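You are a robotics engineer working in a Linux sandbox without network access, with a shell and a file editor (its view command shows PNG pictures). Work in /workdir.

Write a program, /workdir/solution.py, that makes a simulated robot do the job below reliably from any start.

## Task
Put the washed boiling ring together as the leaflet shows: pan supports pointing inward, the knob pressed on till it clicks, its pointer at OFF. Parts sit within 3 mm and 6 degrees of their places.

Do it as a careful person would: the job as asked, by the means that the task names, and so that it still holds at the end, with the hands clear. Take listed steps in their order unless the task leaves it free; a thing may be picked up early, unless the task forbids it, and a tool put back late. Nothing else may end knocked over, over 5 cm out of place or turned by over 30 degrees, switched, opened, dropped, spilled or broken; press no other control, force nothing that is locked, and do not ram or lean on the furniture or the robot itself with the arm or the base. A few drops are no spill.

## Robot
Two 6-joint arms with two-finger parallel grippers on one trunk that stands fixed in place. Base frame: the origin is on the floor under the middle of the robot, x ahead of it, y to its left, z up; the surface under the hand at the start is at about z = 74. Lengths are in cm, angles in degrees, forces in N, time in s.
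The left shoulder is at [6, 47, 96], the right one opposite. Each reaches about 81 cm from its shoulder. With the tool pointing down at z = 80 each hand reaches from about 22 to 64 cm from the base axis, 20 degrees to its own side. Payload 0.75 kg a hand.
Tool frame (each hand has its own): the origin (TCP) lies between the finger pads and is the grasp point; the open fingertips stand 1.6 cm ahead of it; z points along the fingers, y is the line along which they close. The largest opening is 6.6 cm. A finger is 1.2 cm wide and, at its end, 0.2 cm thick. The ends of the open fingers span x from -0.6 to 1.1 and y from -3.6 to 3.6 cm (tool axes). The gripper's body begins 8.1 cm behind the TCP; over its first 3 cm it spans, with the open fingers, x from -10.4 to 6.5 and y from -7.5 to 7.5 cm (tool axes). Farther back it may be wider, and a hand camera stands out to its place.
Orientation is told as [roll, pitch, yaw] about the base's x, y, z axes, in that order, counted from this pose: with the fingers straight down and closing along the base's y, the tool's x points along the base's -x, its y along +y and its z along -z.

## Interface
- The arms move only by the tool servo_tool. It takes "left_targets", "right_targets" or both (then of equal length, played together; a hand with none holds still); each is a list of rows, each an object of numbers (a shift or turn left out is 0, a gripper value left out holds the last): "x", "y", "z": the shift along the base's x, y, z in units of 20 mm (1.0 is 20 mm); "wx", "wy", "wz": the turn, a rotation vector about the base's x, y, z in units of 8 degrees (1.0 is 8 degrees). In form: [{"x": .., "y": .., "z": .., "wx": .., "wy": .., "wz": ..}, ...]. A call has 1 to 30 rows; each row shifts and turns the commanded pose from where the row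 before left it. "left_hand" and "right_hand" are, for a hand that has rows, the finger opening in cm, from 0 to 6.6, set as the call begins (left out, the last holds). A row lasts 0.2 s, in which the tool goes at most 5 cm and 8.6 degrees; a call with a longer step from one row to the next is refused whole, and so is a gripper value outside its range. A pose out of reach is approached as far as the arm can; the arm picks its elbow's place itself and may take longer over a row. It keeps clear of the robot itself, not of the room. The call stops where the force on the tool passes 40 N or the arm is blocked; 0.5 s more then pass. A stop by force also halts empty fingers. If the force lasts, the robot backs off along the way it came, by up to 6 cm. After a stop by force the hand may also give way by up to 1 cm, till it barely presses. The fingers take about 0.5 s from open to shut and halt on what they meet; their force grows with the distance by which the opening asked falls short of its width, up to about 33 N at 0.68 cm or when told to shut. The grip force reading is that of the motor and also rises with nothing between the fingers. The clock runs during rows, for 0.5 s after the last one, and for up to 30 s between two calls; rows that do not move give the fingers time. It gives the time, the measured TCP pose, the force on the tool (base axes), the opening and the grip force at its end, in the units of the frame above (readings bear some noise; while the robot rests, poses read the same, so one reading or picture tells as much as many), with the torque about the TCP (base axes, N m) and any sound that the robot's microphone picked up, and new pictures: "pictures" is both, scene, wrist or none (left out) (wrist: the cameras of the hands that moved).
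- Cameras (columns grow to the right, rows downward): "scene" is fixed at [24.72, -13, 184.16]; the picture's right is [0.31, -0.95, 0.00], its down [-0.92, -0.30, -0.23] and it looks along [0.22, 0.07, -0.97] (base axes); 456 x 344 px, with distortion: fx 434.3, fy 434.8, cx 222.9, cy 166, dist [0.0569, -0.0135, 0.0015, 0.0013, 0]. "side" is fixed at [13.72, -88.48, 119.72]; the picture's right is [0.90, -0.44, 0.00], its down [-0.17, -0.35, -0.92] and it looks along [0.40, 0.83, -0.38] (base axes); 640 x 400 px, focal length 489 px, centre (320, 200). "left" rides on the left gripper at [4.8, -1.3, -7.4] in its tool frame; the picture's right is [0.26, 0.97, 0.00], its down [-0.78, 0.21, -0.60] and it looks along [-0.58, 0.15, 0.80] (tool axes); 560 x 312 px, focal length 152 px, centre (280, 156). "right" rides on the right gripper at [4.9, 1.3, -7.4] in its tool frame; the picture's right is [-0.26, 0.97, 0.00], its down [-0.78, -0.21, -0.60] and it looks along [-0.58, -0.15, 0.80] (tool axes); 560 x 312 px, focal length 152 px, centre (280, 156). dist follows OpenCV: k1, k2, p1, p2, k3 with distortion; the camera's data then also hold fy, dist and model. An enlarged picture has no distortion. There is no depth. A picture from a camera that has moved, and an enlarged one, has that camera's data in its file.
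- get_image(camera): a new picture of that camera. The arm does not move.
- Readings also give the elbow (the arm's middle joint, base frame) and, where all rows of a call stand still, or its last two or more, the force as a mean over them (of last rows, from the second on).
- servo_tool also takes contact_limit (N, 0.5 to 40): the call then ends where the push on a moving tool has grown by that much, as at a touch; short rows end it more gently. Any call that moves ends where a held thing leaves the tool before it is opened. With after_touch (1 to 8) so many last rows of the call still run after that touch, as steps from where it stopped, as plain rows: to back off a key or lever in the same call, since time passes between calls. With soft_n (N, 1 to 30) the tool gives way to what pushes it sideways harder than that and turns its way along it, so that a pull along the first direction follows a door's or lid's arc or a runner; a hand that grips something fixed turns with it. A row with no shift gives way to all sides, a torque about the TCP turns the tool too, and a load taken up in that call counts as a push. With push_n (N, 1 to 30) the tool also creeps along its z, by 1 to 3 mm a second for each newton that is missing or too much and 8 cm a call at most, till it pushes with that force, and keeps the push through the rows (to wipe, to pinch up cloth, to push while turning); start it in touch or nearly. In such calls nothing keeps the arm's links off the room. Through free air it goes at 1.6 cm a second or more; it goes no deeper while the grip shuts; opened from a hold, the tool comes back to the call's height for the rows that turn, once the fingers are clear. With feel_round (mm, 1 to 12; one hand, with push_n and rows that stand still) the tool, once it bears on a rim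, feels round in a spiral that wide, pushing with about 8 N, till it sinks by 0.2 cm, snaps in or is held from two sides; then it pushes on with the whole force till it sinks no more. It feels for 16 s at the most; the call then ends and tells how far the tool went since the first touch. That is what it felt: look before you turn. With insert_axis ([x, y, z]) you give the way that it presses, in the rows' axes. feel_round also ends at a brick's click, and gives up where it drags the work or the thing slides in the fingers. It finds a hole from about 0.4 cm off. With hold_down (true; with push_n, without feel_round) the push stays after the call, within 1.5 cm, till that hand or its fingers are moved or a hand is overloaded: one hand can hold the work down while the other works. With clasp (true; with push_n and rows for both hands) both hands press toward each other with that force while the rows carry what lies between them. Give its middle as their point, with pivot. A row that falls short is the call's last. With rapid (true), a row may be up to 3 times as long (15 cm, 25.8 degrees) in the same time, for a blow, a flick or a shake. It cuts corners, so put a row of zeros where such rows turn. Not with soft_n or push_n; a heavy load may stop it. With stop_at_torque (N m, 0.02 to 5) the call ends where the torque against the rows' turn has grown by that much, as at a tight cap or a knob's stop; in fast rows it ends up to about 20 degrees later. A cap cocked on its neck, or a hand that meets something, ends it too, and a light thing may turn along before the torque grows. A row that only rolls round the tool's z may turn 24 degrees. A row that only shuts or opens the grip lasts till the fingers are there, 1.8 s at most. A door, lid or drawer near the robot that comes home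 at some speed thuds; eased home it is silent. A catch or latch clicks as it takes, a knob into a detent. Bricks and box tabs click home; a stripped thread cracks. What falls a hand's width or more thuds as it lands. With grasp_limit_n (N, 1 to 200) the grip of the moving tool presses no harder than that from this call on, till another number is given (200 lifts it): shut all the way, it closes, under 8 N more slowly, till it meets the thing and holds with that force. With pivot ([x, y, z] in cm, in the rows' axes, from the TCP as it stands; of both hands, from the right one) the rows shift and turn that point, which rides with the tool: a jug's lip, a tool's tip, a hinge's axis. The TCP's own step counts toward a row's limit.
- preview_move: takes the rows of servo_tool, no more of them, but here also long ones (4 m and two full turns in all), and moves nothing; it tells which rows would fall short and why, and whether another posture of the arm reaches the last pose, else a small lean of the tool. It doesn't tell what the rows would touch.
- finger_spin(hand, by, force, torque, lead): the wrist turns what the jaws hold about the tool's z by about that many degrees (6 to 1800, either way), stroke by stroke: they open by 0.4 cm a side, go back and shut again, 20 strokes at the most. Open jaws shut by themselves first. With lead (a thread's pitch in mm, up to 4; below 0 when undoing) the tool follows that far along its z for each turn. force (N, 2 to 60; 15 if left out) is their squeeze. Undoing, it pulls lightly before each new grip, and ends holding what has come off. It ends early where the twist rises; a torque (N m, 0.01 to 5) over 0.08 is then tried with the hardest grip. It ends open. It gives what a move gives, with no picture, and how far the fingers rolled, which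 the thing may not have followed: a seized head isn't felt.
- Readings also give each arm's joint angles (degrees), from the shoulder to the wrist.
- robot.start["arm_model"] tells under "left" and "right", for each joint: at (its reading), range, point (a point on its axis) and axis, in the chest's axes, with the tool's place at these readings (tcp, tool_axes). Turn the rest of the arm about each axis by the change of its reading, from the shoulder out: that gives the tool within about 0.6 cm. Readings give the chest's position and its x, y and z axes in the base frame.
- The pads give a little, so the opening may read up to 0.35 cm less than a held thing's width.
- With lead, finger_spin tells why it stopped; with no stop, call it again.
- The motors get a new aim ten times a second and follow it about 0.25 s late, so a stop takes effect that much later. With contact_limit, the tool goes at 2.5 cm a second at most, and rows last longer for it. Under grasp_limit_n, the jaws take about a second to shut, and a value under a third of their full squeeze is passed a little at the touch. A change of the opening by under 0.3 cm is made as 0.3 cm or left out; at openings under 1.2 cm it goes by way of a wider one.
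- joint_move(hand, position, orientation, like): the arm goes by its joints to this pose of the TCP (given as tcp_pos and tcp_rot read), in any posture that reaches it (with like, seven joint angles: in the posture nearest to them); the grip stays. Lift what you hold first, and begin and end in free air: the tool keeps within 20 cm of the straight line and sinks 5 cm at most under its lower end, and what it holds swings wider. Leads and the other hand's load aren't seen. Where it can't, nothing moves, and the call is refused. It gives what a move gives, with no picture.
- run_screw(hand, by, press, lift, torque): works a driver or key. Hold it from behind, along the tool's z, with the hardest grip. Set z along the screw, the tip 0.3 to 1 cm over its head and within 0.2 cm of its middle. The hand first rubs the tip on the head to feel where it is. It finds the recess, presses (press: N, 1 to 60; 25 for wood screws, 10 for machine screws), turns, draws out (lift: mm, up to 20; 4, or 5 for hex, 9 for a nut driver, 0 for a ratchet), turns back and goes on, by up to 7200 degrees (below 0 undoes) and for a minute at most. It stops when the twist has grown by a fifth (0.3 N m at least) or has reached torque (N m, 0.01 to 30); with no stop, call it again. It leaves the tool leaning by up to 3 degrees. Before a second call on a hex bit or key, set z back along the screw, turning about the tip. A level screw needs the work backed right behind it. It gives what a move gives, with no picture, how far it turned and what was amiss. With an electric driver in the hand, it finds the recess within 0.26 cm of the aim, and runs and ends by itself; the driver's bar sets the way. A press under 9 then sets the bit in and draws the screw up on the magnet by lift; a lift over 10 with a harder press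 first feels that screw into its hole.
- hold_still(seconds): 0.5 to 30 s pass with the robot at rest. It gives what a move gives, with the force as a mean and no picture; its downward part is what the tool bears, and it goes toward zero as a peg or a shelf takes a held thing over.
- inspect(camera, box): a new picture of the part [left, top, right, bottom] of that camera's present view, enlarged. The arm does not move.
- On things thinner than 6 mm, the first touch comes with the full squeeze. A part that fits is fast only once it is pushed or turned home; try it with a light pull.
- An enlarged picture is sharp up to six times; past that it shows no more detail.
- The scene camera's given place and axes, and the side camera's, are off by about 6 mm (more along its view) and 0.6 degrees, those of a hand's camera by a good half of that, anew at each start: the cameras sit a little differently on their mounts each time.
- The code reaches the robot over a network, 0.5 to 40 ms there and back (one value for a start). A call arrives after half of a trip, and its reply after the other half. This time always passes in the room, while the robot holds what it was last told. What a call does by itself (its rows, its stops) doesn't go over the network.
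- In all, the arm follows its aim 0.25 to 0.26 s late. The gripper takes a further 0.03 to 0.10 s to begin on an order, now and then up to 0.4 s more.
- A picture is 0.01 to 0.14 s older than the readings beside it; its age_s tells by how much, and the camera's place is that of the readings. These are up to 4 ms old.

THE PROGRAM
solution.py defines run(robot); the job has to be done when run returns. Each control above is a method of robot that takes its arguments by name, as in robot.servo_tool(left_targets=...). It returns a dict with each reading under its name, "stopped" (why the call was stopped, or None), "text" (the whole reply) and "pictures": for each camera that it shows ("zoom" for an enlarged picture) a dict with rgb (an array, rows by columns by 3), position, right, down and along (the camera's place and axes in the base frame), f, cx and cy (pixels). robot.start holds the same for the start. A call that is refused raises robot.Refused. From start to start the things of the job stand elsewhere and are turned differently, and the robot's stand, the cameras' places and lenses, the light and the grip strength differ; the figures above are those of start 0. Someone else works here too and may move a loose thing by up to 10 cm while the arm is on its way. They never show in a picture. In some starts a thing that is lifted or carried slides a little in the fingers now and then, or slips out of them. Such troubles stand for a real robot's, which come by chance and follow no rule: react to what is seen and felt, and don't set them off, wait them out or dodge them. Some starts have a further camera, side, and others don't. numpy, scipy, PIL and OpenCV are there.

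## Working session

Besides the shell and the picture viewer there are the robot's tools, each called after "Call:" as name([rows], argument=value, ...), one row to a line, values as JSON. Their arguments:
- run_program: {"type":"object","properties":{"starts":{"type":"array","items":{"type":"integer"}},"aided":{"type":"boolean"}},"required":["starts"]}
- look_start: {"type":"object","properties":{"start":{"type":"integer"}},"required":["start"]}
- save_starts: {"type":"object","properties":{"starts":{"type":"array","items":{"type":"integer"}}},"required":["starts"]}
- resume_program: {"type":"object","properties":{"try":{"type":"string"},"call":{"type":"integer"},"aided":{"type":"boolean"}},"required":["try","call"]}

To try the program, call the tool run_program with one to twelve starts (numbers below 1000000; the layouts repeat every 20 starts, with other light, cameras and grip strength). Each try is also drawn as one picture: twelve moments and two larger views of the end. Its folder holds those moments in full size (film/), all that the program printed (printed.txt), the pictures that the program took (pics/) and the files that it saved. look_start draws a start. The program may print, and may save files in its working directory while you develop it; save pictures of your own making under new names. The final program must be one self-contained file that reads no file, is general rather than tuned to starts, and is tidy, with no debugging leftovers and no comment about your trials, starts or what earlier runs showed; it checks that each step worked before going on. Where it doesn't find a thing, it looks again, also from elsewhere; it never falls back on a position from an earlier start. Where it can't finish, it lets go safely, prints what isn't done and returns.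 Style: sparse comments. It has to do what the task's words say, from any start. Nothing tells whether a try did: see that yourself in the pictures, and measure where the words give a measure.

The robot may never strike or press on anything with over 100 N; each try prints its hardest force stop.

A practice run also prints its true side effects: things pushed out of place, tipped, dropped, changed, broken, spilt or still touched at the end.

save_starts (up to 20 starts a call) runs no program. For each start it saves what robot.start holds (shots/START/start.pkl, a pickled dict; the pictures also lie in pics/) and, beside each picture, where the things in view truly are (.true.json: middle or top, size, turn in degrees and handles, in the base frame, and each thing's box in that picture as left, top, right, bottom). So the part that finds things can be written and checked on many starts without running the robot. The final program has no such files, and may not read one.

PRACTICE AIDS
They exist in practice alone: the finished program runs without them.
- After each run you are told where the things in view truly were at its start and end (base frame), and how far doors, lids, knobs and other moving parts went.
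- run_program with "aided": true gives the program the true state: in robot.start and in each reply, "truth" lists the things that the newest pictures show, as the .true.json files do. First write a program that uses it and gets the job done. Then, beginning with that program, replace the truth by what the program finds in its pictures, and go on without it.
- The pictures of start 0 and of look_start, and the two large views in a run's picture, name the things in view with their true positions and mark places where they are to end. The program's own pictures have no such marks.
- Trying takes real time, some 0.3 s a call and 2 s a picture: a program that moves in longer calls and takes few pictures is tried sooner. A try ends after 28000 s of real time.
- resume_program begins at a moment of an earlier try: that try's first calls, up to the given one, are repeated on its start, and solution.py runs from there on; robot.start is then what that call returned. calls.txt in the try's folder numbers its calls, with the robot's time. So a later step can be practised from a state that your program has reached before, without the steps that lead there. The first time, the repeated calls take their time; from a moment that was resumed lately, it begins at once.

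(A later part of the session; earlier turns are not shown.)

```bash
cd /workdir; wc -l src/*.py; cat src/a_head.py src/b_shapes.py src/c_models.py
```

```text
   77 src/a_head.py
  114 src/b_shapes.py
  168 src/c_models.py
  169 src/d_fit.py
   42 src/e_kin.py
  200 src/f_arm.py
  223 src/g_plan.py
  132 src/h_scene.py
  419 src/i_job.py
 1544 total
"""Puts the boiling ring together: dish, head, large crown, cover ring, small crown, cap, supports, knob.

Edge models of the parts are fitted to the pictures. Poses are 4 x 4 matrices, lengths are in cm.
"""
import copy
from collections import namedtuple
from contextlib import suppress
from functools import cached_property

import cv2
import numpy as np
from scipy.spatial import ConvexHull
from scipy.spatial.transform import Rotation

DEG = np.pi / 180
UP = np.array([0., 0., 1.])
TOOL_DOWN = np.diag([-1., 1., -1.])
ALONE = np.eye(4)


def pose(at=(0, 0, 0), rot=None, yaw=0.):
    T = np.eye(4)
    T[:3, :3] = turn([0, 0, yaw * DEG]) if rot is None else rot
    T[:3, 3] = at
    return T


def turn(vector):
    return Rotation.from_rotvec(vector).as_matrix()


def inv(T):
    return pose(-T[:3, :3].T @ T[:3, 3], T[:3, :3].T)


def apply(T, points):
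    return np.asarray(points, float) @ T[:3, :3].T + T[:3, 3]


def nudge(step):
    return pose(step[:3], turn(step[3:]))


def change(A, B):
    """Shift and rotation vector that lead from A to B, in A's axes."""
    D = inv(A) @ B
    return np.r_[D[:3, 3], Rotation.from_matrix(D[:3, :3]).as_rotvec()]


def spread(shift, tilt, yaw=None):
    """Covariance of a pose from standard deviations in cm and degrees."""
    angles = np.r_[np.broadcast_to(tilt, 2), np.max(tilt) if yaw is None else yaw]
    return np.diag(np.r_[np.broadcast_to(shift, 3), angles * DEG] ** 2)


def carried(cov, T):
    """Covariance of X @ T from that of X."""
    R, t = T[:3, :3].T, T[:3, 3]
    A = np.block([[R, R @ np.cross(t, np.eye(3))], [np.zeros((3, 3)), R]])
    return A @ cov @ A.T


def yaw_of(T):
    return np.arctan2(T[1, 0], T[0, 0]) / DEG


def tilt_of(T):
    return np.arccos(np.clip(T[2, 2], -1, 1)) / DEG


def wrap(angle):
    return (angle + 180) % 360 - 180


def norm(v):
    return np.linalg.norm(v, axis=-1)


# ---------------------------------------------------------------- shapes

def along_lines(lines, step):
    """Points and tangents along straight lines; step(point) is the spacing wanted there."""
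    a, b = np.reshape(lines, (-1, 2, 3)).transpose(1, 0, 2)
    count = np.maximum(1, np.round(norm(b - a) / step((a + b) / 2))).astype(int)
    line = np.repeat(np.arange(len(a)), count)
    t = (np.arange(len(line)) - (np.cumsum(count) - count)[line] + .5) / count[line]
    return a[line] + t[:, None] * (b - a)[line], ((b - a) / norm(b - a)[:, None])[line]


class Lathe:
    """A solid of revolution from its closed (radius, height) outline; soft lists corners that show no edge."""

    def __init__(self, outline, at=(0, 0, 0), soft=()):
        self.outline, self.at, self.soft = np.array(outline, float), np.array(at, float), soft

    def edges(self, eye, step):
        e = eye - self.at
        found, lines = [], []
        for i, ((r, z), (r2, z2)) in enumerate(zip(self.outline, np.roll(self.outline, -1, 0))):
            if r > 0 and i not in self.soft:
                n = max(8, int(2 * np.pi * r / step(self.at + z * UP)))
                a = (np.arange(n) + .37 * i) * 2 * np.pi / n
                found.append((np.c_[r * np.cos(a), r * np.sin(a), z + 0 * a] + self.at,
                              np.c_[-np.sin(a), np.cos(a), 0 * a]))
            if z2 - z > .25 and r > 0:
                c = (r + (r2 - r) / (z2 - z) * (e[2] - z)) / max(norm(e[:2]), 1e-6)
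                for a in np.arctan2(e[1], e[0]) + np.array([1, -1]) * np.arccos(c) if abs(c) < .95 else ():
                    out = np.array([np.cos(a), np.sin(a), 0])
                    lines.append([self.at + r * out + z * UP, self.at + r2 * out + z2 * UP])
        return found + ([along_lines(lines, step)] if lines else [])

    def hides(self, points, rays):
        p = points - self.at
        hit = np.zeros(len(p), bool)
        for (r, z), (r2, z2) in zip(self.outline, np.roll(self.outline, -1, 0)):
            if abs(z2 - z) < 1e-3:
                t = (z - p[:, 2]) / (rays[:, 2] + 1e-12)
                radius = norm(p[:, :2] + t[:, None] * rays[:, :2])
                hit |= (t > .006) & (t < 1) & (radius > min(r, r2)) & (radius < max(r, r2))
            elif r or r2:
                k = (r2 - r) / (z2 - z)
                m, n = r + k * (p[:, 2] - z), k * rays[:, 2]
                a = (rays[:, :2] ** 2).sum(1) - n * n + 1e-12
                b = (p[:, :2] * rays[:, :2]).sum(1) - m * n
                disc = b * b - a * ((p[:, :2] ** 2).sum(1) - m * m)
                for sign in (1, -1):
                    t = (-b + sign * np.sqrt(np.abs(disc))) / a
                    h = p[:, 2] + t * rays[:, 2]
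                    hit |= (disc > 0) & (t > .006) & (t < 1) & (h > min(z, z2)) & (h < max(z, z2))
        return hit


class Block:
    """The convex hull of some points; lines, if given, are the only edges that it shows."""

    def __init__(self, points, lines=None):
        points = np.array(points, float)
        hull = ConvexHull(points)
        self.planes = np.unique(hull.equations.round(5), axis=0)
        if lines is None:
            lines = [points[np.delete(hull.simplices[i], k)] for i in range(len(hull.simplices)) for k in range(3)
                     if hull.neighbors[i, k] > i
                     and hull.equations[i, :3] @ hull.equations[hull.neighbors[i, k], :3] < .97]
        self.lines = lines

    def edges(self, eye, step):
        return [along_lines(self.lines, step)] if len(self.lines) else []

    def hides(self, points, rays):
        room = -(points @ self.planes[:, :3].T + self.planes[:, 3]) - .01
        speed = rays @ self.planes[:, :3].T + 1e-12
        t = room / speed
        return np.where(speed < 0, t, 0).max(1).clip(0) < np.where(speed > 0, t, 1).min(1).clip(None, 1)


class Paint:
    """Closed outlines on a level face."""

    def __init__(self, outlines, z):
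        self.lines = [[(*a, z), (*b, z)] for o in outlines for a, b in zip(o, np.roll(o, -1, 0))]

    def edges(self, eye, step):
        return [along_lines(self.lines, step)]

    def hides(self, points, rays):
        return np.zeros(len(points), bool)


def box(xs, ys, zs):
    return [(x, y, z) for x in xs for y in ys for z in zs]


def circle(x, y, r, n=12):
    return [(x + r * np.cos(a), y + r * np.sin(a)) for a in np.arange(n) * 2 * np.pi / n]


def edge_points(things, eye, step):
    """Edge samples of [(shapes, pose), ...], in the frame that these poses share."""
    found = [(apply(T, p), t @ T[:3, :3].T) for shapes, T in things for shape in shapes
             for p, t in shape.edges(apply(inv(T), eye), lambda q: step(apply(T, q)))]
    return np.vstack([p for p, _ in found]), np.vstack([t for _, t in found])


def hidden(things, points, eye):
    hit = np.zeros(len(points), bool)
    for shapes, T in things:
        local, local_eye = apply(inv(T), points), apply(inv(T), eye)
        for shape in shapes:
            hit[~hit] = shape.hides(local[~hit], local_eye - local[~hit])
    return hit



# ---------------------------------------------------------------- the things
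# The body's frame has its origin on the deck under the burner, x away from the knob, z up.
# A part's frame has its origin under its middle; x is where a nose or a pointer points.

TABLE = -7.
OPEN = 6.6
STEM = np.array([-15.8, 0, 0])
SOCKETS = [pose(yaw=a) @ pose([11.77, 0, 0], yaw=180) for a in (45, -45, 135, -135)]
TIPS = pose([.36, 0, 1.5])


def finger_shapes(gap):
    """The fingers in the frame of their tips."""
    shapes = []
    for side in (1, -1):
        def at(x, y, z):
            return x, side * (y + gap / 2), z
        a, b, c, d, e = at(.5, 0, 0), at(.5, .17, 0), at(-.5, 0, 0), at(1.43, 2.23, -4.6), at(-2.13, .46, -4.6)
        shapes.append(Block([a, b, c, d, e, at(1.43, .46, -4.6), at(-.5, .17, 0), at(-2.13, 2.23, -4.6)],
                            [(a, b), (a, c), (b, d), (c, e)]))
        root = (1.4, -4.2), (2.3, -5.2), (2.4, -6.2), (1.7, -8), (-3.5, -8), (-3.3, -6), (-2, -4.2)
        shapes.append(Block([at(x, y, z) for x, z in root for y in (.45, 2.65)], []))
    return shapes


def hand_balls(gap):
    """Balls (x, y, z, radius) that cover the hand, in the frame of its tips."""
    finger = [(.4, .08, -.1, .1), (-.4, .08, -.1, .1), (.35, .4, -1.1, .35), (-.55, .4, -1.1, .35),
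              (.45, .75, -2.5, .6), (-.85, .75, -2.5, .6), (.5, 1.3, -4.3, 1), (-1.1, 1.3, -4.3, 1),
              (1, 1.5, -6.1, 1.5), (-2, 1.5, -6.7, 1.6)]
    rail = [(x, y, -10.8, 1.8) for x in (.9, -1.9) for y in (-6.2, -3.1, 0, 3.1, 6.2)]
    cameras = [(4.8, 1.1, -9.6, 1.5), (4.8, -1.1, -9.6, 1.5), (-10.3, 0, -12.4, 3), (-7, 0, -14, 2.6)]
    return np.array([(x, s * (y + gap / 2), z, r) for x, y, z, r in finger for s in (1, -1)]
                    + rail + cameras + [(0, 0, -15.5, 4.3), (0, 0, -21.5, 4.8)])


def body_shapes():
    rim = [(-18.88, -12.96, -.18), (12.96, -12.96, -.18), (12.96, 12.96, -.18), (-18.88, 12.96, -.18)]
    strokes = [[(STEM[0] + a, y + b) for a, b in ((-.37, -.055), (-.37, .055), (.37, .055), (.37, -.055))]
               for y in (3.93, 3.245, -2.58, -3.095, -3.395, -4.605, -5.12)]
    shapes = [Block(box((-18.88, 12.96), (-12.96, 12.96), (-6, -.18)), list(zip(rim, rim[1:] + rim[:1]))),
              Lathe([(3.2, 0), (3.2, 1.63), (2.92, 1.98), (2.22, 1.98), (2.14, 1.8), (2.14, 0)], soft=(0, 5)),
              Lathe([(0, 0), (.29, 0), (.29, 1.25), (.2, 1.47), (0, 1.47)], STEM),
              Paint(strokes + [circle(STEM[0], 2.3, .235), circle(STEM[0], 4.53, .38),
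                               circle(STEM[0], 4.53, .28), circle(0, 0, .355)], 0)]
    for socket in SOCKETS:
        for yaw, d, w in ((0, 2.58, 1.08), (180, 2.58, 1.08), (90, 1.08, 2.58), (270, 1.08, 2.58)):
            lines = apply(socket @ pose(yaw=yaw), [[(d + t, -w - t, z), (d + t, w + t, z)] for t, z in
                                                   ((0, -.04), (0, .53), (.2, .85), (.41, .85), (.41, -.04))])
            shapes.append(Block(lines.reshape(-1, 3), lines))
    return shapes


def support_shapes():
    outline = [(-2.2, 1.12), (-2.2, 7.89), (-1.8, 8.3), (6, 8.3), (6, 7.44), (2.18, 5.83), (2.18, 1.12)]
    upright, nose = outline[:3] + [(2.18, 8.3), outline[6]], [(2.1, 8.3), *outline[3:6], (2.1, 5.83)]
    faces = -.39, .39
    lines = [[(x, y, z), (x2, y, z2)] for (x, z), (x2, z2) in zip(outline, outline[1:] + outline[:1])
             for y in faces] + [[(x, y, z) for y in faces] for x, z in outline]
    return [Block(box((-2.5, 2.5), (-1.01, 1.01), (-.03, 1.12))),
            Block([(x, y, z) for x, z in upright for y in faces], lines),
            Block([(x, y, z) for x, z in nose for y in faces], [])]


def lump(z0, z1, radius=0., half=(0, 0), at=np.eye(4)):
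    """Room that a thing takes up: an upright prism with a rounded rectangle as its plan."""
    return at @ pose([0, 0, (z0 + z1) / 2]), np.array([*half, (z1 - z0) / 2]), radius


class Grip:
    """Where the fingertips are on a part, how wide it is there, and how far they open for it."""

    def __init__(self, tips, width, gap, cost=0.):
        self.tips, self.width, self.gap, self.cost = tips, width, gap, cost


def grips(at, depth, width, spare, yaws=(0, 180), leans=range(-56, 36, 7), cost=0., roll=0):
    """Fingers closing across a point of a part, leaning about their closing line."""
    return [Grip(pose(at, Rotation.from_euler('XZY', [roll, yaw, lean], degrees=True).as_matrix() @ TOOL_DOWN)
                 @ pose([0, 0, depth]), width, min(width + spare, OPEN), cost) for yaw in yaws for lean in leans]


def wall_grips(inner, outer, low, spare):
    """Across the wall of a ring, the fingers' lowest corner at the height low."""
    return [grip for lean in range(-49, 36, 7) for grip in
            grips((0, (inner + outer) / 2, low + .3 * np.cos(lean * DEG) + .5 * abs(np.sin(lean * DEG))), .3,
                  outer - inner, spare, leans=[lean], cost=(lean / 40) ** 2)]


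def support_grips():
    """By the faces; by the edges, below the nose; and for a support on its side, across the nose."""
    faces = grips((.5, 0, 6.8), 1, .8, 2.2) + grips((-1, 0, 7.3), .6, .8, 2.2, leans=(-56, -49, -42), cost=1.5)
    for grip in faces:
        # From over the nose the hand's camera can't see the foot.
        grip.cost += 1.2 * np.exp(-((apply(grip.tips, (4.4, 0, -8.9))[0] - 2.5) / 4.5) ** 2)
    return (faces + grips((0, 0, 2.2), .25, 4.4, 2, (90, 270), (-39, 33))
            + grips((0, 0, 2.7), .6, 4.4, 2, (90, 270), (-45, -51, -57), -.6)
            + grips((0, 0, 4.3), .25, 4.4, 2, (90, 270), (-135, -120, -95, -72, -65, -58, 40, 47, 65, 90, 115), .3)
            + grips((3.6, 0, 7.4), .05, 1.8, 2, (11, 191), (-45, -30, 0, 30), 1.5, 90)
            + grips((3.6, 0, 7.4), .05, 1.8, 2, (-11, 169), (-45, -30, 0, 30), 1.5, -90))


class Kind:
    """core: points that show its colour; seat: height of its place; entry: height at which it meets its guide;
    weight: in N; ledge: whether a fingertip comes down on the guide; ups: what may point up when it lies."""

    def __init__(self, name, shapes, lumps, grips=(), core=(), colour=None, seat=0., entry=0., weight=0.,
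                 ledge=False, is_round=True, ups=()):
        self.name, self.shapes, self.lumps, self.grips, self.colour = name, shapes, lumps, grips, colour
        self.seat, self.entry, self.weight, self.ledge, self.is_round = seat, entry, weight, ledge, is_round
        self.core = np.array([(x, y, core[1]) for x, y in circle(0, 0, core[0])] if is_round else core)
        points = [apply(T, (x + u, y + v, z)) for T, half, radius in lumps
                  for x, y, z in box(*np.outer(half, (-1, 0, 1))) for u, v in circle(0, 0, radius, 12)]
        self.points = np.unique(np.round(points, 3), axis=0)
        self.balls = np.pad(self.points, ((0, 0), (0, 1)))
        self.middle = (self.points.min(0) + self.points.max(0)) / 2
        self.radius = norm(self.points - self.middle).max()
        self.rests = [self.resting(pose(rot=Rotation.align_vectors([UP], [up])[0].as_matrix())) for up in (UP, *ups)]

    def resting(self, T):
        """The pose, shifted so that the part stands on the plane z = 0 with its middle over the origin."""
        return pose(-np.r_[apply(T, self.middle)[:2], apply(T, self.points)[:, 2].min()]) @ T

    def let_go(self, held):
        """The height down to which the hand can bring the part."""
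        return self.entry + .05 - apply(inv(held), box((-.5, .5), (0,), (0,)))[:, 2].min() if self.ledge else self.seat

    def doubt(self, T, cov):
        """Covariance of the pose T from one in level axes; a round part's turn about its own axis is left out."""
        keep = np.r_[np.ones(5), .001 if self.is_round else 1]
        return carried(cov, pose(rot=T[:3, :3])) * np.outer(keep, keep)


BODY = Kind('body', body_shapes(),
            [lump(TABLE, 0, half=(16, 13), at=pose([-3, 0, 0])), lump(0, 2, 3.2), lump(0, 1.5, .3, at=pose(STEM))]
            + [lump(0, .85, half=(3, 1.5), at=socket) for socket in SOCKETS], core=[STEM], is_round=False)
DISH = Kind('drip dish',
            [Lathe([(3.3, 0), (4.5, 0), (8.2, .7), (8.2, 1.8), (7.9, 1.8), (7.9, .9), (4.5, .25), (3.3, .25)],
                   soft=(0, 1, 6))],
            [lump(0, 1.8, 8.2)], wall_grips(7.9, 8.2, 1, 1.8), (6, .5), 'dark', 0, 2, 1.4)
HEAD = Kind('burner head',
            [Lathe([(0, 0), (2.05, 0), (2.05, 1.8), (5.2, 1.8), (5.2, 2.4), (3.3, 2.4), (3.3, 3.2), (3.13, 3.4),
                    (2.9, 3.4), (2.9, 2.4), (1.3, 2.4), (1.3, 4.8), (1.13, 5), (.79, 5), (0, 5)], soft=(2, 9))],
            [lump(0, 3.4, 5.2), lump(3.4, 5, 1.3)], grips((0, 0, 4), .7, 2.6, 1.8, (0,)), (4, 2), 'grey', .4, 2, 1.5)
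LARGE = Kind('large flame crown',
             [Lathe([(3.4, 0), (5.2, 0), (5.2, .7), (5.12, 1.6), (3.75, 1.6), (3.75, 2.05), (3.61, 2.2), (3.4, 2.2)])],
             [lump(0, 2.2, 5.2)], wall_grips(3.4, 5.2, .75, 1.5), (4.3, 1.2), 'brass', 2.8, 3.8, 3, ledge=True)
RING = Kind('cover ring', [Lathe([(3.82, 0), (5.5, 0), (5.5, .77), (3.82, .85)])],
            [lump(0, .9, 5.5)], wall_grips(3.82, 5.5, .25, 1.6), (4.65, .5), 'dark', 4.42, 5, 2.1, ledge=True)
SMALL = Kind('small flame crown',
             [Lathe([(1.37, 0), (2.1, 0), (2.1, 2.4), (2.3, 2.5), (2.3, 2.9), (2.3, 3.4), (1.37, 3.4)], soft=(2, 4))],
             [lump(0, 3.4, 2.3)], grips((0, 0, 3), .45, 4.6, 1.6, (0,)), (1.75, 2.8), 'brass', 2.8, 5.4, .6)
CAP = Kind('burner cap',
           [Lathe([(0, 0), (1.25, 0), (1.25, .72), (2.5, .72), (2.5, 1.48), (1.9, 1.63), (0, 1.7)], soft=(2, 5))],
           [lump(0, 1.7, 2.5)], grips((0, 0, 1), .55, 5, 1.6, (0,)), (1.5, 1.1), 'dark', 5.5, 6.2, .5)
SUPPORT = Kind('pan support', support_shapes(),
               [lump(0, 1.1, half=(2.5, 1)), lump(1.1, 8.3, half=(2.2, .4)),
                lump(6.4, 8.3, half=(1.9, .4), at=pose([4.1, 0, 0]))], support_grips(),
               box((-1.3, 1.3), (0,), (.6, 3, 5.5, 7.5)) + [(3, 0, 7.4), (5, 0, 7.8)], 'dark', 0, .85, 2.9,
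               is_round=False, ups=[(0, 12, -1), (0, -12, -1)])
KNOB = Kind('knob',
            [Lathe([(0, 0), (1.9, 0), (1.9, .7), (0, .7)]), Block(box((-1.81, 1.81), (-.63, .63), (.7, 2.1))),
             Paint([[(.3, -.17), (.3, .17), (1.64, .17), (1.64, -.17)]], 2.19)],
            [lump(0, 2.2, 1.9)], grips((0, 0, 1.5), .45, 1.3, 1.8) + grips((0, 0, 1.5), .45, 3.6, 1.8, (90, 270), cost=.5),
            [(0, 1.3, .5), (0, -1.3, .5), (-1.2, 0, 1.5), (-.5, 0, 1.5)], 'red', .1, 1.5, .2, is_round=False)
STACK = [DISH, HEAD, LARGE, RING, SMALL, CAP]
```

```bash
cd /workdir; cat src/d_fit.py src/e_kin.py src/f_arm.py
```

```text
# ---------------------------------------------------------------- fitting

class Picture:
    """A picture without distortion, with what the fitting needs of it."""

    def __init__(self, data):
        self.rgb, self.f = np.ascontiguousarray(data['rgb']), data['f']
        self.centre = np.array([data['cx'], data['cy']]) - .5
        self.size = np.array(self.rgb.shape[1::-1])
        axes = np.column_stack([data['right'], data['down'], data['along']])
        self.camera = pose(data['position'], Rotation.from_matrix(axes).as_matrix())
        self.smooth = cv2.GaussianBlur(np.sqrt(self.rgb.astype(np.float32) + 12) * 20, (0, 0), .8)
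        self.noise = max(.9, float(np.median(norm(np.diff(self.smooth[::3], axis=1)))))
        self._near, self.usable = None, np.ones(self.rgb.shape[:2], np.float32)

    def pixel(self, points):
        return self.f * points[..., :2] / np.maximum(points[..., 2:], 1e-3) + self.centre

    def inside(self, uv, margin=3):
        return ((uv > margin) & (uv < self.size - 1 - margin)).all(-1)

    def strength(self, gradient):
        excess = np.maximum(gradient - 1.3 * self.noise, 0)
        return excess / (excess + 2.5 * self.noise)

    def near(self):
        """For eight directions and three widths: how near to each pixel an edge of that direction runs."""
        if self._near is None:
            image = cv2.GaussianBlur(self.smooth, (0, 0), .7)
            gx, gy = (cv2.Sobel(image, -1, a, 1 - a, scale=1 / 8) for a in (1, 0))
            xx, xy, yy = (gx * gx).sum(2), (gx * gy).sum(2), (gy * gy).sum(2)
            angle, size = np.arctan2(2 * xy, xx - yy), np.sqrt(xx + yy)
            power = self.strength(1.5 * size) * (size >= cv2.blur(size, (5, 5)))
            maps = np.zeros((3, 8) + size.shape, np.float32)
            for k in range(8):
                part = power * np.maximum(np.cos(angle - k * np.pi / 4), 0) ** 2
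                for level, w in enumerate((3, 7, 13)):
                    wide = cv2.dilate(part, np.ones((w, w), np.uint8))
                    maps[level, k] = cv2.blur(wide, (w, w)) - .7 * cv2.blur(wide, (3 * w + 8,) * 2)
            self._near = maps
        return self._near

    def read(self, maps, points, *index):
        """The maps' values where these points show, zero outside the picture."""
        uv = self.pixel(points)
        u, v = np.moveaxis((uv + .5).clip(0, self.size - 1).astype(int), -1, 0)
        return maps[(*index, v, u)] * self.inside(uv, 0)

    def nearness(self, points, normals, level):
        way = np.round(np.arctan2(normals[:, 1], normals[:, 0]) * 8 / np.pi).astype(int) % 8
        return self.read(self.near(), points, level, way)

    def without(self, things, screens):
        """A copy in which the edges of these things, posed in the camera's frame, don't count."""
        rest = copy.copy(self)
        rest.usable = self.usable.copy()
        for _, points, _ in samples([self], things, np.eye(4), screens, 2):
            for u, v in self.pixel(points).round().astype(int).tolist():
                cv2.circle(rest.usable, (u, v), 2, 0, -1)
        return rest

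    def crossings(self, uv, normal, reach):
        """Places and strengths of the edges that cross each normal, and which points are of use."""
        s = np.arange(-reach - 2, reach + 3)
        total = 0
        for side in (-1.5, 0, 1.5):
            m = (uv + side * normal[:, ::-1] * [-1, 1])[:, None] + s[:, None] * normal[:, None]
            total = total + cv2.remap(self.smooth, m.astype(np.float32), None, cv2.INTER_LINEAR,
                                      borderMode=cv2.BORDER_REPLICATE)
        g = norm(total[:, 2:] - total[:, :-2]) / 6
        a, b, c = g[:, :-2], g[:, 1:-1], g[:, 2:]
        peak = (b > a) & (b >= c)
        usable = cv2.remap(self.usable, (uv[:, None] + s[2:-2, None] * normal[:, None]).astype(np.float32), None,
                           cv2.INTER_NEAREST)
        return (s[2:-2] + peak * (c - a) / (2 * (2 * b - a - c) + 1e-6), peak * self.strength(b) * usable,
                usable[:, reach] > 0)


def samples(pictures, things, T, screens, spacing):
    """For each picture, sharpest first: the visible edge points that no sharper one shows, and their normals."""
    eye, f = inv(T)[:3, 3], pictures[0].f
    points, tangents = edge_points(things, eye, lambda q: spacing * norm(q - eye) / f)
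    seen = apply(T, points)
    shown = [p.inside(p.pixel(seen)) & (seen[:, 2] > 2) for p in pictures]
    free = np.any(shown, 0)
    free[free] = ~hidden(things, points[free], eye)
    free[free] = ~hidden(screens, seen[free], np.zeros(3))
    for picture, inside in zip(pictures, shown):
        uv = picture.pixel(seen)
        t = (picture.pixel(seen + .01 * tangents @ T[:3, :3].T) - uv) * norm(seen)[:, None] * 100 / picture.f
        take = free & inside & (norm(t) > .25) & (np.random.RandomState(0).rand(len(uv)) < norm(t) * picture.f / f)
        free &= ~inside
        if take.any():
            yield picture, points[take], t[take, ::-1] * [-1, 1] / norm(t[take])[:, None]


class Fit:
    """Fits the pose, in the camera's frame, of a rigid group of things; screens only hide parts of it."""

    def __init__(self, pictures, things, guess, cov, screens=(), tries=3):
        self.pictures = sorted(pictures, key=lambda p: -p.f)
        self.things, self.screens, self.guess, self.prior = things, list(screens), guess, np.linalg.inv(cov)
        starts = [guess] + (self.search(cov, tries) if tries else [])
        results = [self.refine(T, (3, 1.6), 7) for T in starts]
        best = max(results, key=lambda r: r[0])[1]
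        _, self.pose, self.cov, hits = self.refine(best, (1.6, 1.1, .9), 4)
        self.count = len(hits)
        self.match, self.quality = (hits > .2).sum() / (len(hits) + 1), hits.sum() / (len(hits) + 1)

    def search(self, cov, keep):
        """Draws poses around the guess and narrows down on the best."""
        rng = np.random.RandomState(1)
        sets = list(samples(self.pictures, self.things, self.guess, self.screens, 8))
        total = sum(len(p) for _, p, _ in sets)
        if total < 10:
            return []
        sets = [(pic, p[::1 + total // 250], n[::1 + total // 250]) for pic, p, n in sets]
        root = np.linalg.cholesky(cov)
        draws = rng.randn(3000, 6) * 1.2
        for level, count, width in ((2, 60, .3), (2, 40, .16), (1, 30, .08), (1, 20, .04), (0, 0, 0)):
            steps = draws @ root.T
            R, t = self.guess[:3, :3] @ turn(steps[:, 3:]), apply(self.guess, steps[:, :3])
            score = 0
            for picture, points, normal in sets:
                score = score + picture.nearness(points @ R.transpose(0, 2, 1) + t[:, None], normal, level).sum(1)
            score = score / sum(len(p) for _, p, _ in sets) - .001 * (draws ** 2).sum(1)
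            draws = draws[np.argsort(-score)]
            if count:
                jitter = rng.randn(900, 6) * width * rng.choice([.5, 1, 2], (900, 1))
                draws = np.vstack([draws[:count], draws[np.arange(900) % count] + jitter])
        chosen = []
        for d in draws[:150]:
            if len(chosen) < keep and all(norm(d - c) > .5 for c in chosen):
                chosen.append(d)
        return [self.guess @ nudge(root @ d) for d in chosen]

    def refine(self, T, widths, spacing):
        for width in widths:
            found = []
            for picture, points, normal in samples(self.pictures, self.things, T, self.screens, spacing):
                seen = apply(T, points)
                slope = np.c_[normal, -(normal * seen[:, :2]).sum(1) / seen[:, 2]] * picture.f / seen[:, 2:]
                slope = slope @ T[:3, :3]
                found.append((np.c_[slope, np.cross(points, slope)],
                              *picture.crossings(picture.pixel(seen), normal, int(3 * width + 1))))
            if not found:
                return -np.inf, T, np.linalg.inv(self.prior), np.zeros(0)
            J, places, power, usable = (np.concatenate(a) for a in zip(*found))
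            off, step = change(self.guess, T), np.zeros(6)
            share = spacing / 12 / (1 + len(J) * spacing / 2500)
            for _ in range(8):
                kernel = power * np.exp(-.5 * ((places - (J @ step)[:, None]) / width) ** 2)
                mass = kernel.sum(1)
                weight = share * mass ** 2 / (mass ** 2 + .1) / (.6 * width) ** 2
                information = J.T @ (weight[:, None] * J) + self.prior
                target = (kernel * places).sum(1) / (mass + 1e-9)
                step = np.linalg.solve(information, J.T @ (weight * target) - self.prior @ off)
            T = T @ nudge(step)
        best = kernel.max(1)[usable]
        value = share * 2 * (best - .15).sum() - .5 * (off + step) @ self.prior @ (off + step)
        return value, T, np.linalg.inv(information), best



def best_fit(pictures, things, guess, covs, screens, tries=3):
    """The fit under the first, narrow covariance, unless one under a wider one is clearly better."""
    fit, *wider = (Fit(pictures, things, guess, cov, screens, 3 if i else tries) for i, cov in enumerate(covs))
    return next((other for other in wider if other.quality > fit.quality + .05), fit)

# ---------------------------------------------------------------- kinematics

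UPPER_ARM, FOREARM, HAND = np.array([5.96, 30.]), 30., 19.98
SIDE = {'left': 1, 'right': -1}
LIMITS = np.array([[-175, -104, 2, -175, -105, -175], [175, 70, 178, 175, 126, 175]]) * DEG
AXES = np.array([UP, [0, 1, 0], [0, 1, 0], UP, [0, 1, 0], UP])


def shoulder(hand):
    return np.array([6., 47. * SIDE[hand], 96.])


def forward(hand, q):
    """The tool's pose and its Jacobian (base axes); every joint counts right-handed."""
    links = [0 * UP, 0 * UP, [UPPER_ARM[0], 0, UPPER_ARM[1]], FOREARM * UP, 0 * UP, 0 * UP]
    T, points, axes = pose(shoulder(hand)), [], []
    for link, axis, angle in zip(links, AXES, q):
        T = T @ pose(link, turn(axis * angle))
        points.append(T[:3, 3])
        axes.append(T[:3, :3] @ axis)
    T = T @ pose(HAND * UP)
    return T, np.c_[np.cross(axes, T[:3, 3] - points), axes].T


def joints(hand, T):
    """Joint angles for tool poses (..., 4, 4), and how many cm the wrist could go farther."""
    wrist = T[..., :3, 3] - HAND * T[..., :3, 2] - shoulder(hand)
    upper, lean = norm(UPPER_ARM), np.arctan2(*UPPER_ARM)
    r, z, d = norm(wrist[..., :2]), wrist[..., 2], norm(wrist)
    bend = np.arccos(np.clip((d * d - upper ** 2 - FOREARM ** 2) / (2 * upper * FOREARM), -1, 1))
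    q0 = np.arctan2(wrist[..., 1], wrist[..., 0])
    q1 = np.arctan2(r, z) - np.arctan2(FOREARM * np.sin(bend), upper + FOREARM * np.cos(bend)) - lean
    q2 = bend + lean
    arm = turn(q0[..., None] * UP) @ turn((q1 + q2)[..., None] * AXES[1])
    M = np.swapaxes(arm, -1, -2) @ T[..., :3, :3]
    q = np.stack([q0, q1, q2, np.arctan2(M[..., 1, 2], M[..., 0, 2]), np.arccos(M[..., 2, 2].clip(-1, 1)),
                  np.arctan2(M[..., 2, 1], -M[..., 2, 0])], -1)
    lowest = LIMITS[1, 1] + lean
    low = FOREARM - np.hypot(r - upper * np.sin(lowest), z - upper * np.cos(lowest))
    return q, np.where(np.arctan2(r, z) > lowest, low, upper + FOREARM - d)



# ---------------------------------------------------------------- the arms

PLAY = np.array([.15, .8, .35, .08, .08, .1]) * DEG
SAG = np.array([0, -.9, -.6, 0, 0, 0]) * DEG


class Trouble(Exception):
    """A step didn't work out."""


class Arm:
    """Moves the fingertips by joint angles, making up for the joints' offsets and for their friction."""

    def __init__(self, robot, hand):
        self.robot, self.hand, self.reply = robot, hand, robot.start
        self.offsets, self.bias = np.zeros(6), SAG.copy()
        self.aim = self.read() + self.bias
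        self.mount = inv(self.tips()) @ self.picture().camera
        self.wide, self.heard, self.strength = OPEN, '', STRENGTH
        self.load = self.held = self.source = None

    def read(self):
        rot = Rotation.from_euler('xyz', self.reply[self.hand + '_tcp_rot'], degrees=True).as_matrix()
        return joints(self.hand, pose(self.reply[self.hand + '_tcp_pos'], rot @ TOOL_DOWN))[0]

    def angles(self):
        return self.read() + self.offsets

    def tips(self):
        return forward(self.hand, self.angles())[0] @ TIPS

    def gap(self):
        return self.reply[self.hand + '_finger_gap']

    def empty(self):
        return self.gap() < .04

    def weight(self):
        return self.load.kind.weight if self.load else 0

    def burden(self):
        return burden(self.hand, self.tips(), self.weight())

    def hold(self):
        return self.hand, Grip(inv(self.held), self.gap(), self.wide)

    def slid(self, grip, leeway=1):
        """Whether the load is no longer held by this grip."""
        slide = change(grip.tips, inv(self.held)) / leeway
        return norm(slide[:3]) > .8 or norm(slide[3:]) > 5 * DEG

    def camera(self):
        return self.tips() @ self.mount

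    def picture(self):
        return Picture(self.robot.get_image(camera=self.hand)['pictures'][self.hand])

    def look(self, *groups):
        """The hand's view, with an enlargement of each group of points."""
        self.reply = self.robot.hold_still(seconds=.5)
        whole = self.picture()
        pictures = [whole]
        for points in groups:
            uv = whole.pixel(apply(inv(self.camera()), points)).clip(0, whole.size)
            span = whole.size * np.clip(((np.ptp(uv, axis=0) + 24) / whole.size).max(), .25, .62)
            corner = ((uv.min(0) + uv.max(0) - span) / 2).clip(0, whole.size - span)
            frame = [int(a) for a in np.r_[corner, corner + span]]
            pictures.append(Picture(self.robot.inspect(camera=self.hand, box=frame)['pictures']['zoom']))
        return pictures

    def fingers(self):
        return finger_shapes(self.gap()), inv(self.mount)

    def solve(self, tips):
        return joints(self.hand, tips @ inv(TIPS))[0]

    def send(self, aims, speed=3., gap=None, **options):
        rows = []
        for aim in aims:
            A, B = forward(self.hand, self.aim)[0], forward(self.hand, aim)[0]
            swing = Rotation.from_matrix(B[:3, :3] @ A[:3, :3].T).as_rotvec() / DEG
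            step = np.r_[(B - A)[:3, 3] / 2, swing / 8]
            count = int(max(norm(step[:3]) * 2 / speed, norm(step[3:]))) + 1
            rows += [dict(zip(('x', 'y', 'z', 'wx', 'wy', 'wz'), map(float, step / count)))] * count
            self.aim = aim
        if gap is not None:
            options[self.hand + '_hand'] = float(gap)
        for i in range(0, len(rows), 30):
            self.reply = self.robot.servo_tool(**{self.hand + '_targets': rows[i:i + 30]}, **options)
            self.heard += str(self.reply.get('heard', ''))
            if self.reply['stopped']:
                if 'force' in self.reply['stopped'] and self.burden() > self.strength - .8:
                    self.strength -= .3
                self.aim = self.read() + self.bias
                raise Trouble(f"the {self.hand} arm stopped: {self.reply['stopped']}")

    def follow(self, path, speed=3., gap=None, touching=False):
        """Goes through these joint angles; a joint that turns back first has its play taken up."""
        start = last = self.read()
        aims, slack, way = [], self.aim - start - self.bias, np.zeros(6)
        for goal in np.array(path) - self.offsets:
            if goal[4] < min(5 * DEG, start[4] - DEG) or abs(goal - last)[[3, 5]].max() > 75 * DEG:
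                raise Trouble(f'the {self.hand} wrist would flip over')
            moving = abs(goal - last) > np.where(slack * (goal - last) < 0, .03 * DEG + .15 * PLAY, .02 * DEG)
            way = np.where(moving, np.sign(goal - last), way)
            slack = np.where(moving, way * PLAY, slack)
            if not aims:
                aims.append(last + self.bias + slack)
            last = np.where(moving, goal, last)
            aims.append(last + self.bias + slack)
        self.send(aims + aims[-1:], speed, gap)
        if not touching:
            now = self.read()
            lag = self.aim - now
            self.bias = np.where(abs(now - start) > .2 * DEG, lag - way * PLAY,
                                 np.clip(self.bias, lag - PLAY, lag + PLAY))

    def line(self, goal, speed=2., touching=False):
        """Goes straight to the goal, as far as the reach allows."""
        start = self.tips()
        step = change(start, goal)
        count = int(max(norm(step[:3]) / 1.5, norm(step[3:]) / (5 * DEG))) + 1
        self.follow([self.solve(in_reach(self.hand, start @ nudge(step * (i + 1) / count))) for i in range(count)],
                    speed, touching=touching)

    def grip(self, gap):
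        self.send([self.aim] * 4, gap=gap)

    def release(self):
        """Opens by stages, so that the load settles without being dragged, and draws back."""
        self.send([self.read() + self.bias])
        for gap in (self.gap() + .35, self.gap() + .9, self.wide):
            self.grip(min(gap, self.wide))
        self.load = None
        self.line(pose(.5 * UP) @ self.tips() @ BACK, .8)

    def shifted(self, aim, shift):
        return joints(self.hand, pose(shift) @ forward(self.hand, aim)[0])[0]

    def feel(self):
        """Feels round for the way in; where the call doesn't end by itself, its push is taken off again."""
        with suppress(Trouble):
            self.send([self.aim] * 5, push_n=8, feel_round=3, insert_axis=[0, 0, -1])
            at_ease = self.read() + self.bias
            self.aim = self.shifted(at_ease, -1.2 * UP)
            self.send([at_ease])

    def clicked(self):
        return 'snap' in self.heard or 'click' in self.heard

    def push_home(self):
        """Pushes down by small steps, giving way sideways, until it clicks; then takes the push off."""
        start = self.aim
        for _ in range(24):
            force = np.array(self.reply[self.hand + '_force'])
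            if self.clicked() or norm(force) > 37:
                break
            self.send([self.shifted(self.aim, [*.01 * force[:2], -.25 if force[2] < 26 else -.12])] * 3)
        self.send([start], .4)

    def trim(self, goal, point):
        """Joint angles that bring this point of the hand to its goal, sparing the joints with much play."""
        q, now = self.angles(), self.tips()
        tool, J = forward(self.hand, q)
        J[:3] += np.cross(J[3:].T, apply(now, point) - tool[:3, 3]).T
        miss = np.r_[apply(goal, point) - apply(now, point), now[:3, :3] @ change(now, goal)[3:]]
        weight = 1 / np.array([.015, .015, .06, .7 * DEG, .7 * DEG, .7 * DEG])
        A = np.vstack([J * weight[:, None], np.diag(1 / (np.array([1, .15, .3, .4, .6, .6]) * DEG))])
        return q + np.linalg.lstsq(A, np.r_[miss * weight, np.zeros(6)], rcond=None)[0]

    def swing(self, point):
        """How this point of the hand moves for each radian of the shoulder's lifting joint."""
        return np.cross(forward(self.hand, self.angles())[1][3:, 1], apply(self.tips(), point) - shoulder(self.hand))

    def settle(self, goal, point=(0, 0, 0), above=0., within=(.07, .15), tries=10):
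        """Brings this point of the hand onto the arc on which the shoulder alone lowers it to its goal."""
        for attempt in range(tries + 1):
            way = self.swing(point)
            height = (apply(self.tips(), point) - apply(goal, point))[2] - above
            aim = pose(way / way[2] * (above + (height if abs(height) < within[1] else 0))) @ goal
            miss = apply(aim, point) - apply(self.tips(), point)
            far = norm(miss) > .5 or norm(change(aim, self.tips())[3:]) > 1.5 * DEG
            if not far and norm(miss) < within[0] * (1 + attempt / 5):
                return True
            if attempt < tries:
                self.follow([self.solve(aim) if far else self.trim(aim, point)], speed=1.)
        return False

    def dip(self, point, level, beyond=.8):
        """Lowers this point of the hand to a level by the shoulder alone, which keeps it on its course."""
        start, rate = self.angles(), np.eye(6)[1] / self.swing(point)[2]
        step = (level - apply(self.tips(), point)[2]) * rate
        self.follow([start + step * t for t in (.33, .67, 1)], touching=True)
        for _ in range(3):
            short = min(apply(self.tips(), point)[2] - level, beyond, .45)
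            if short > .12:
                self.send([self.aim - short * rate] * 2)
                beyond -= short
```

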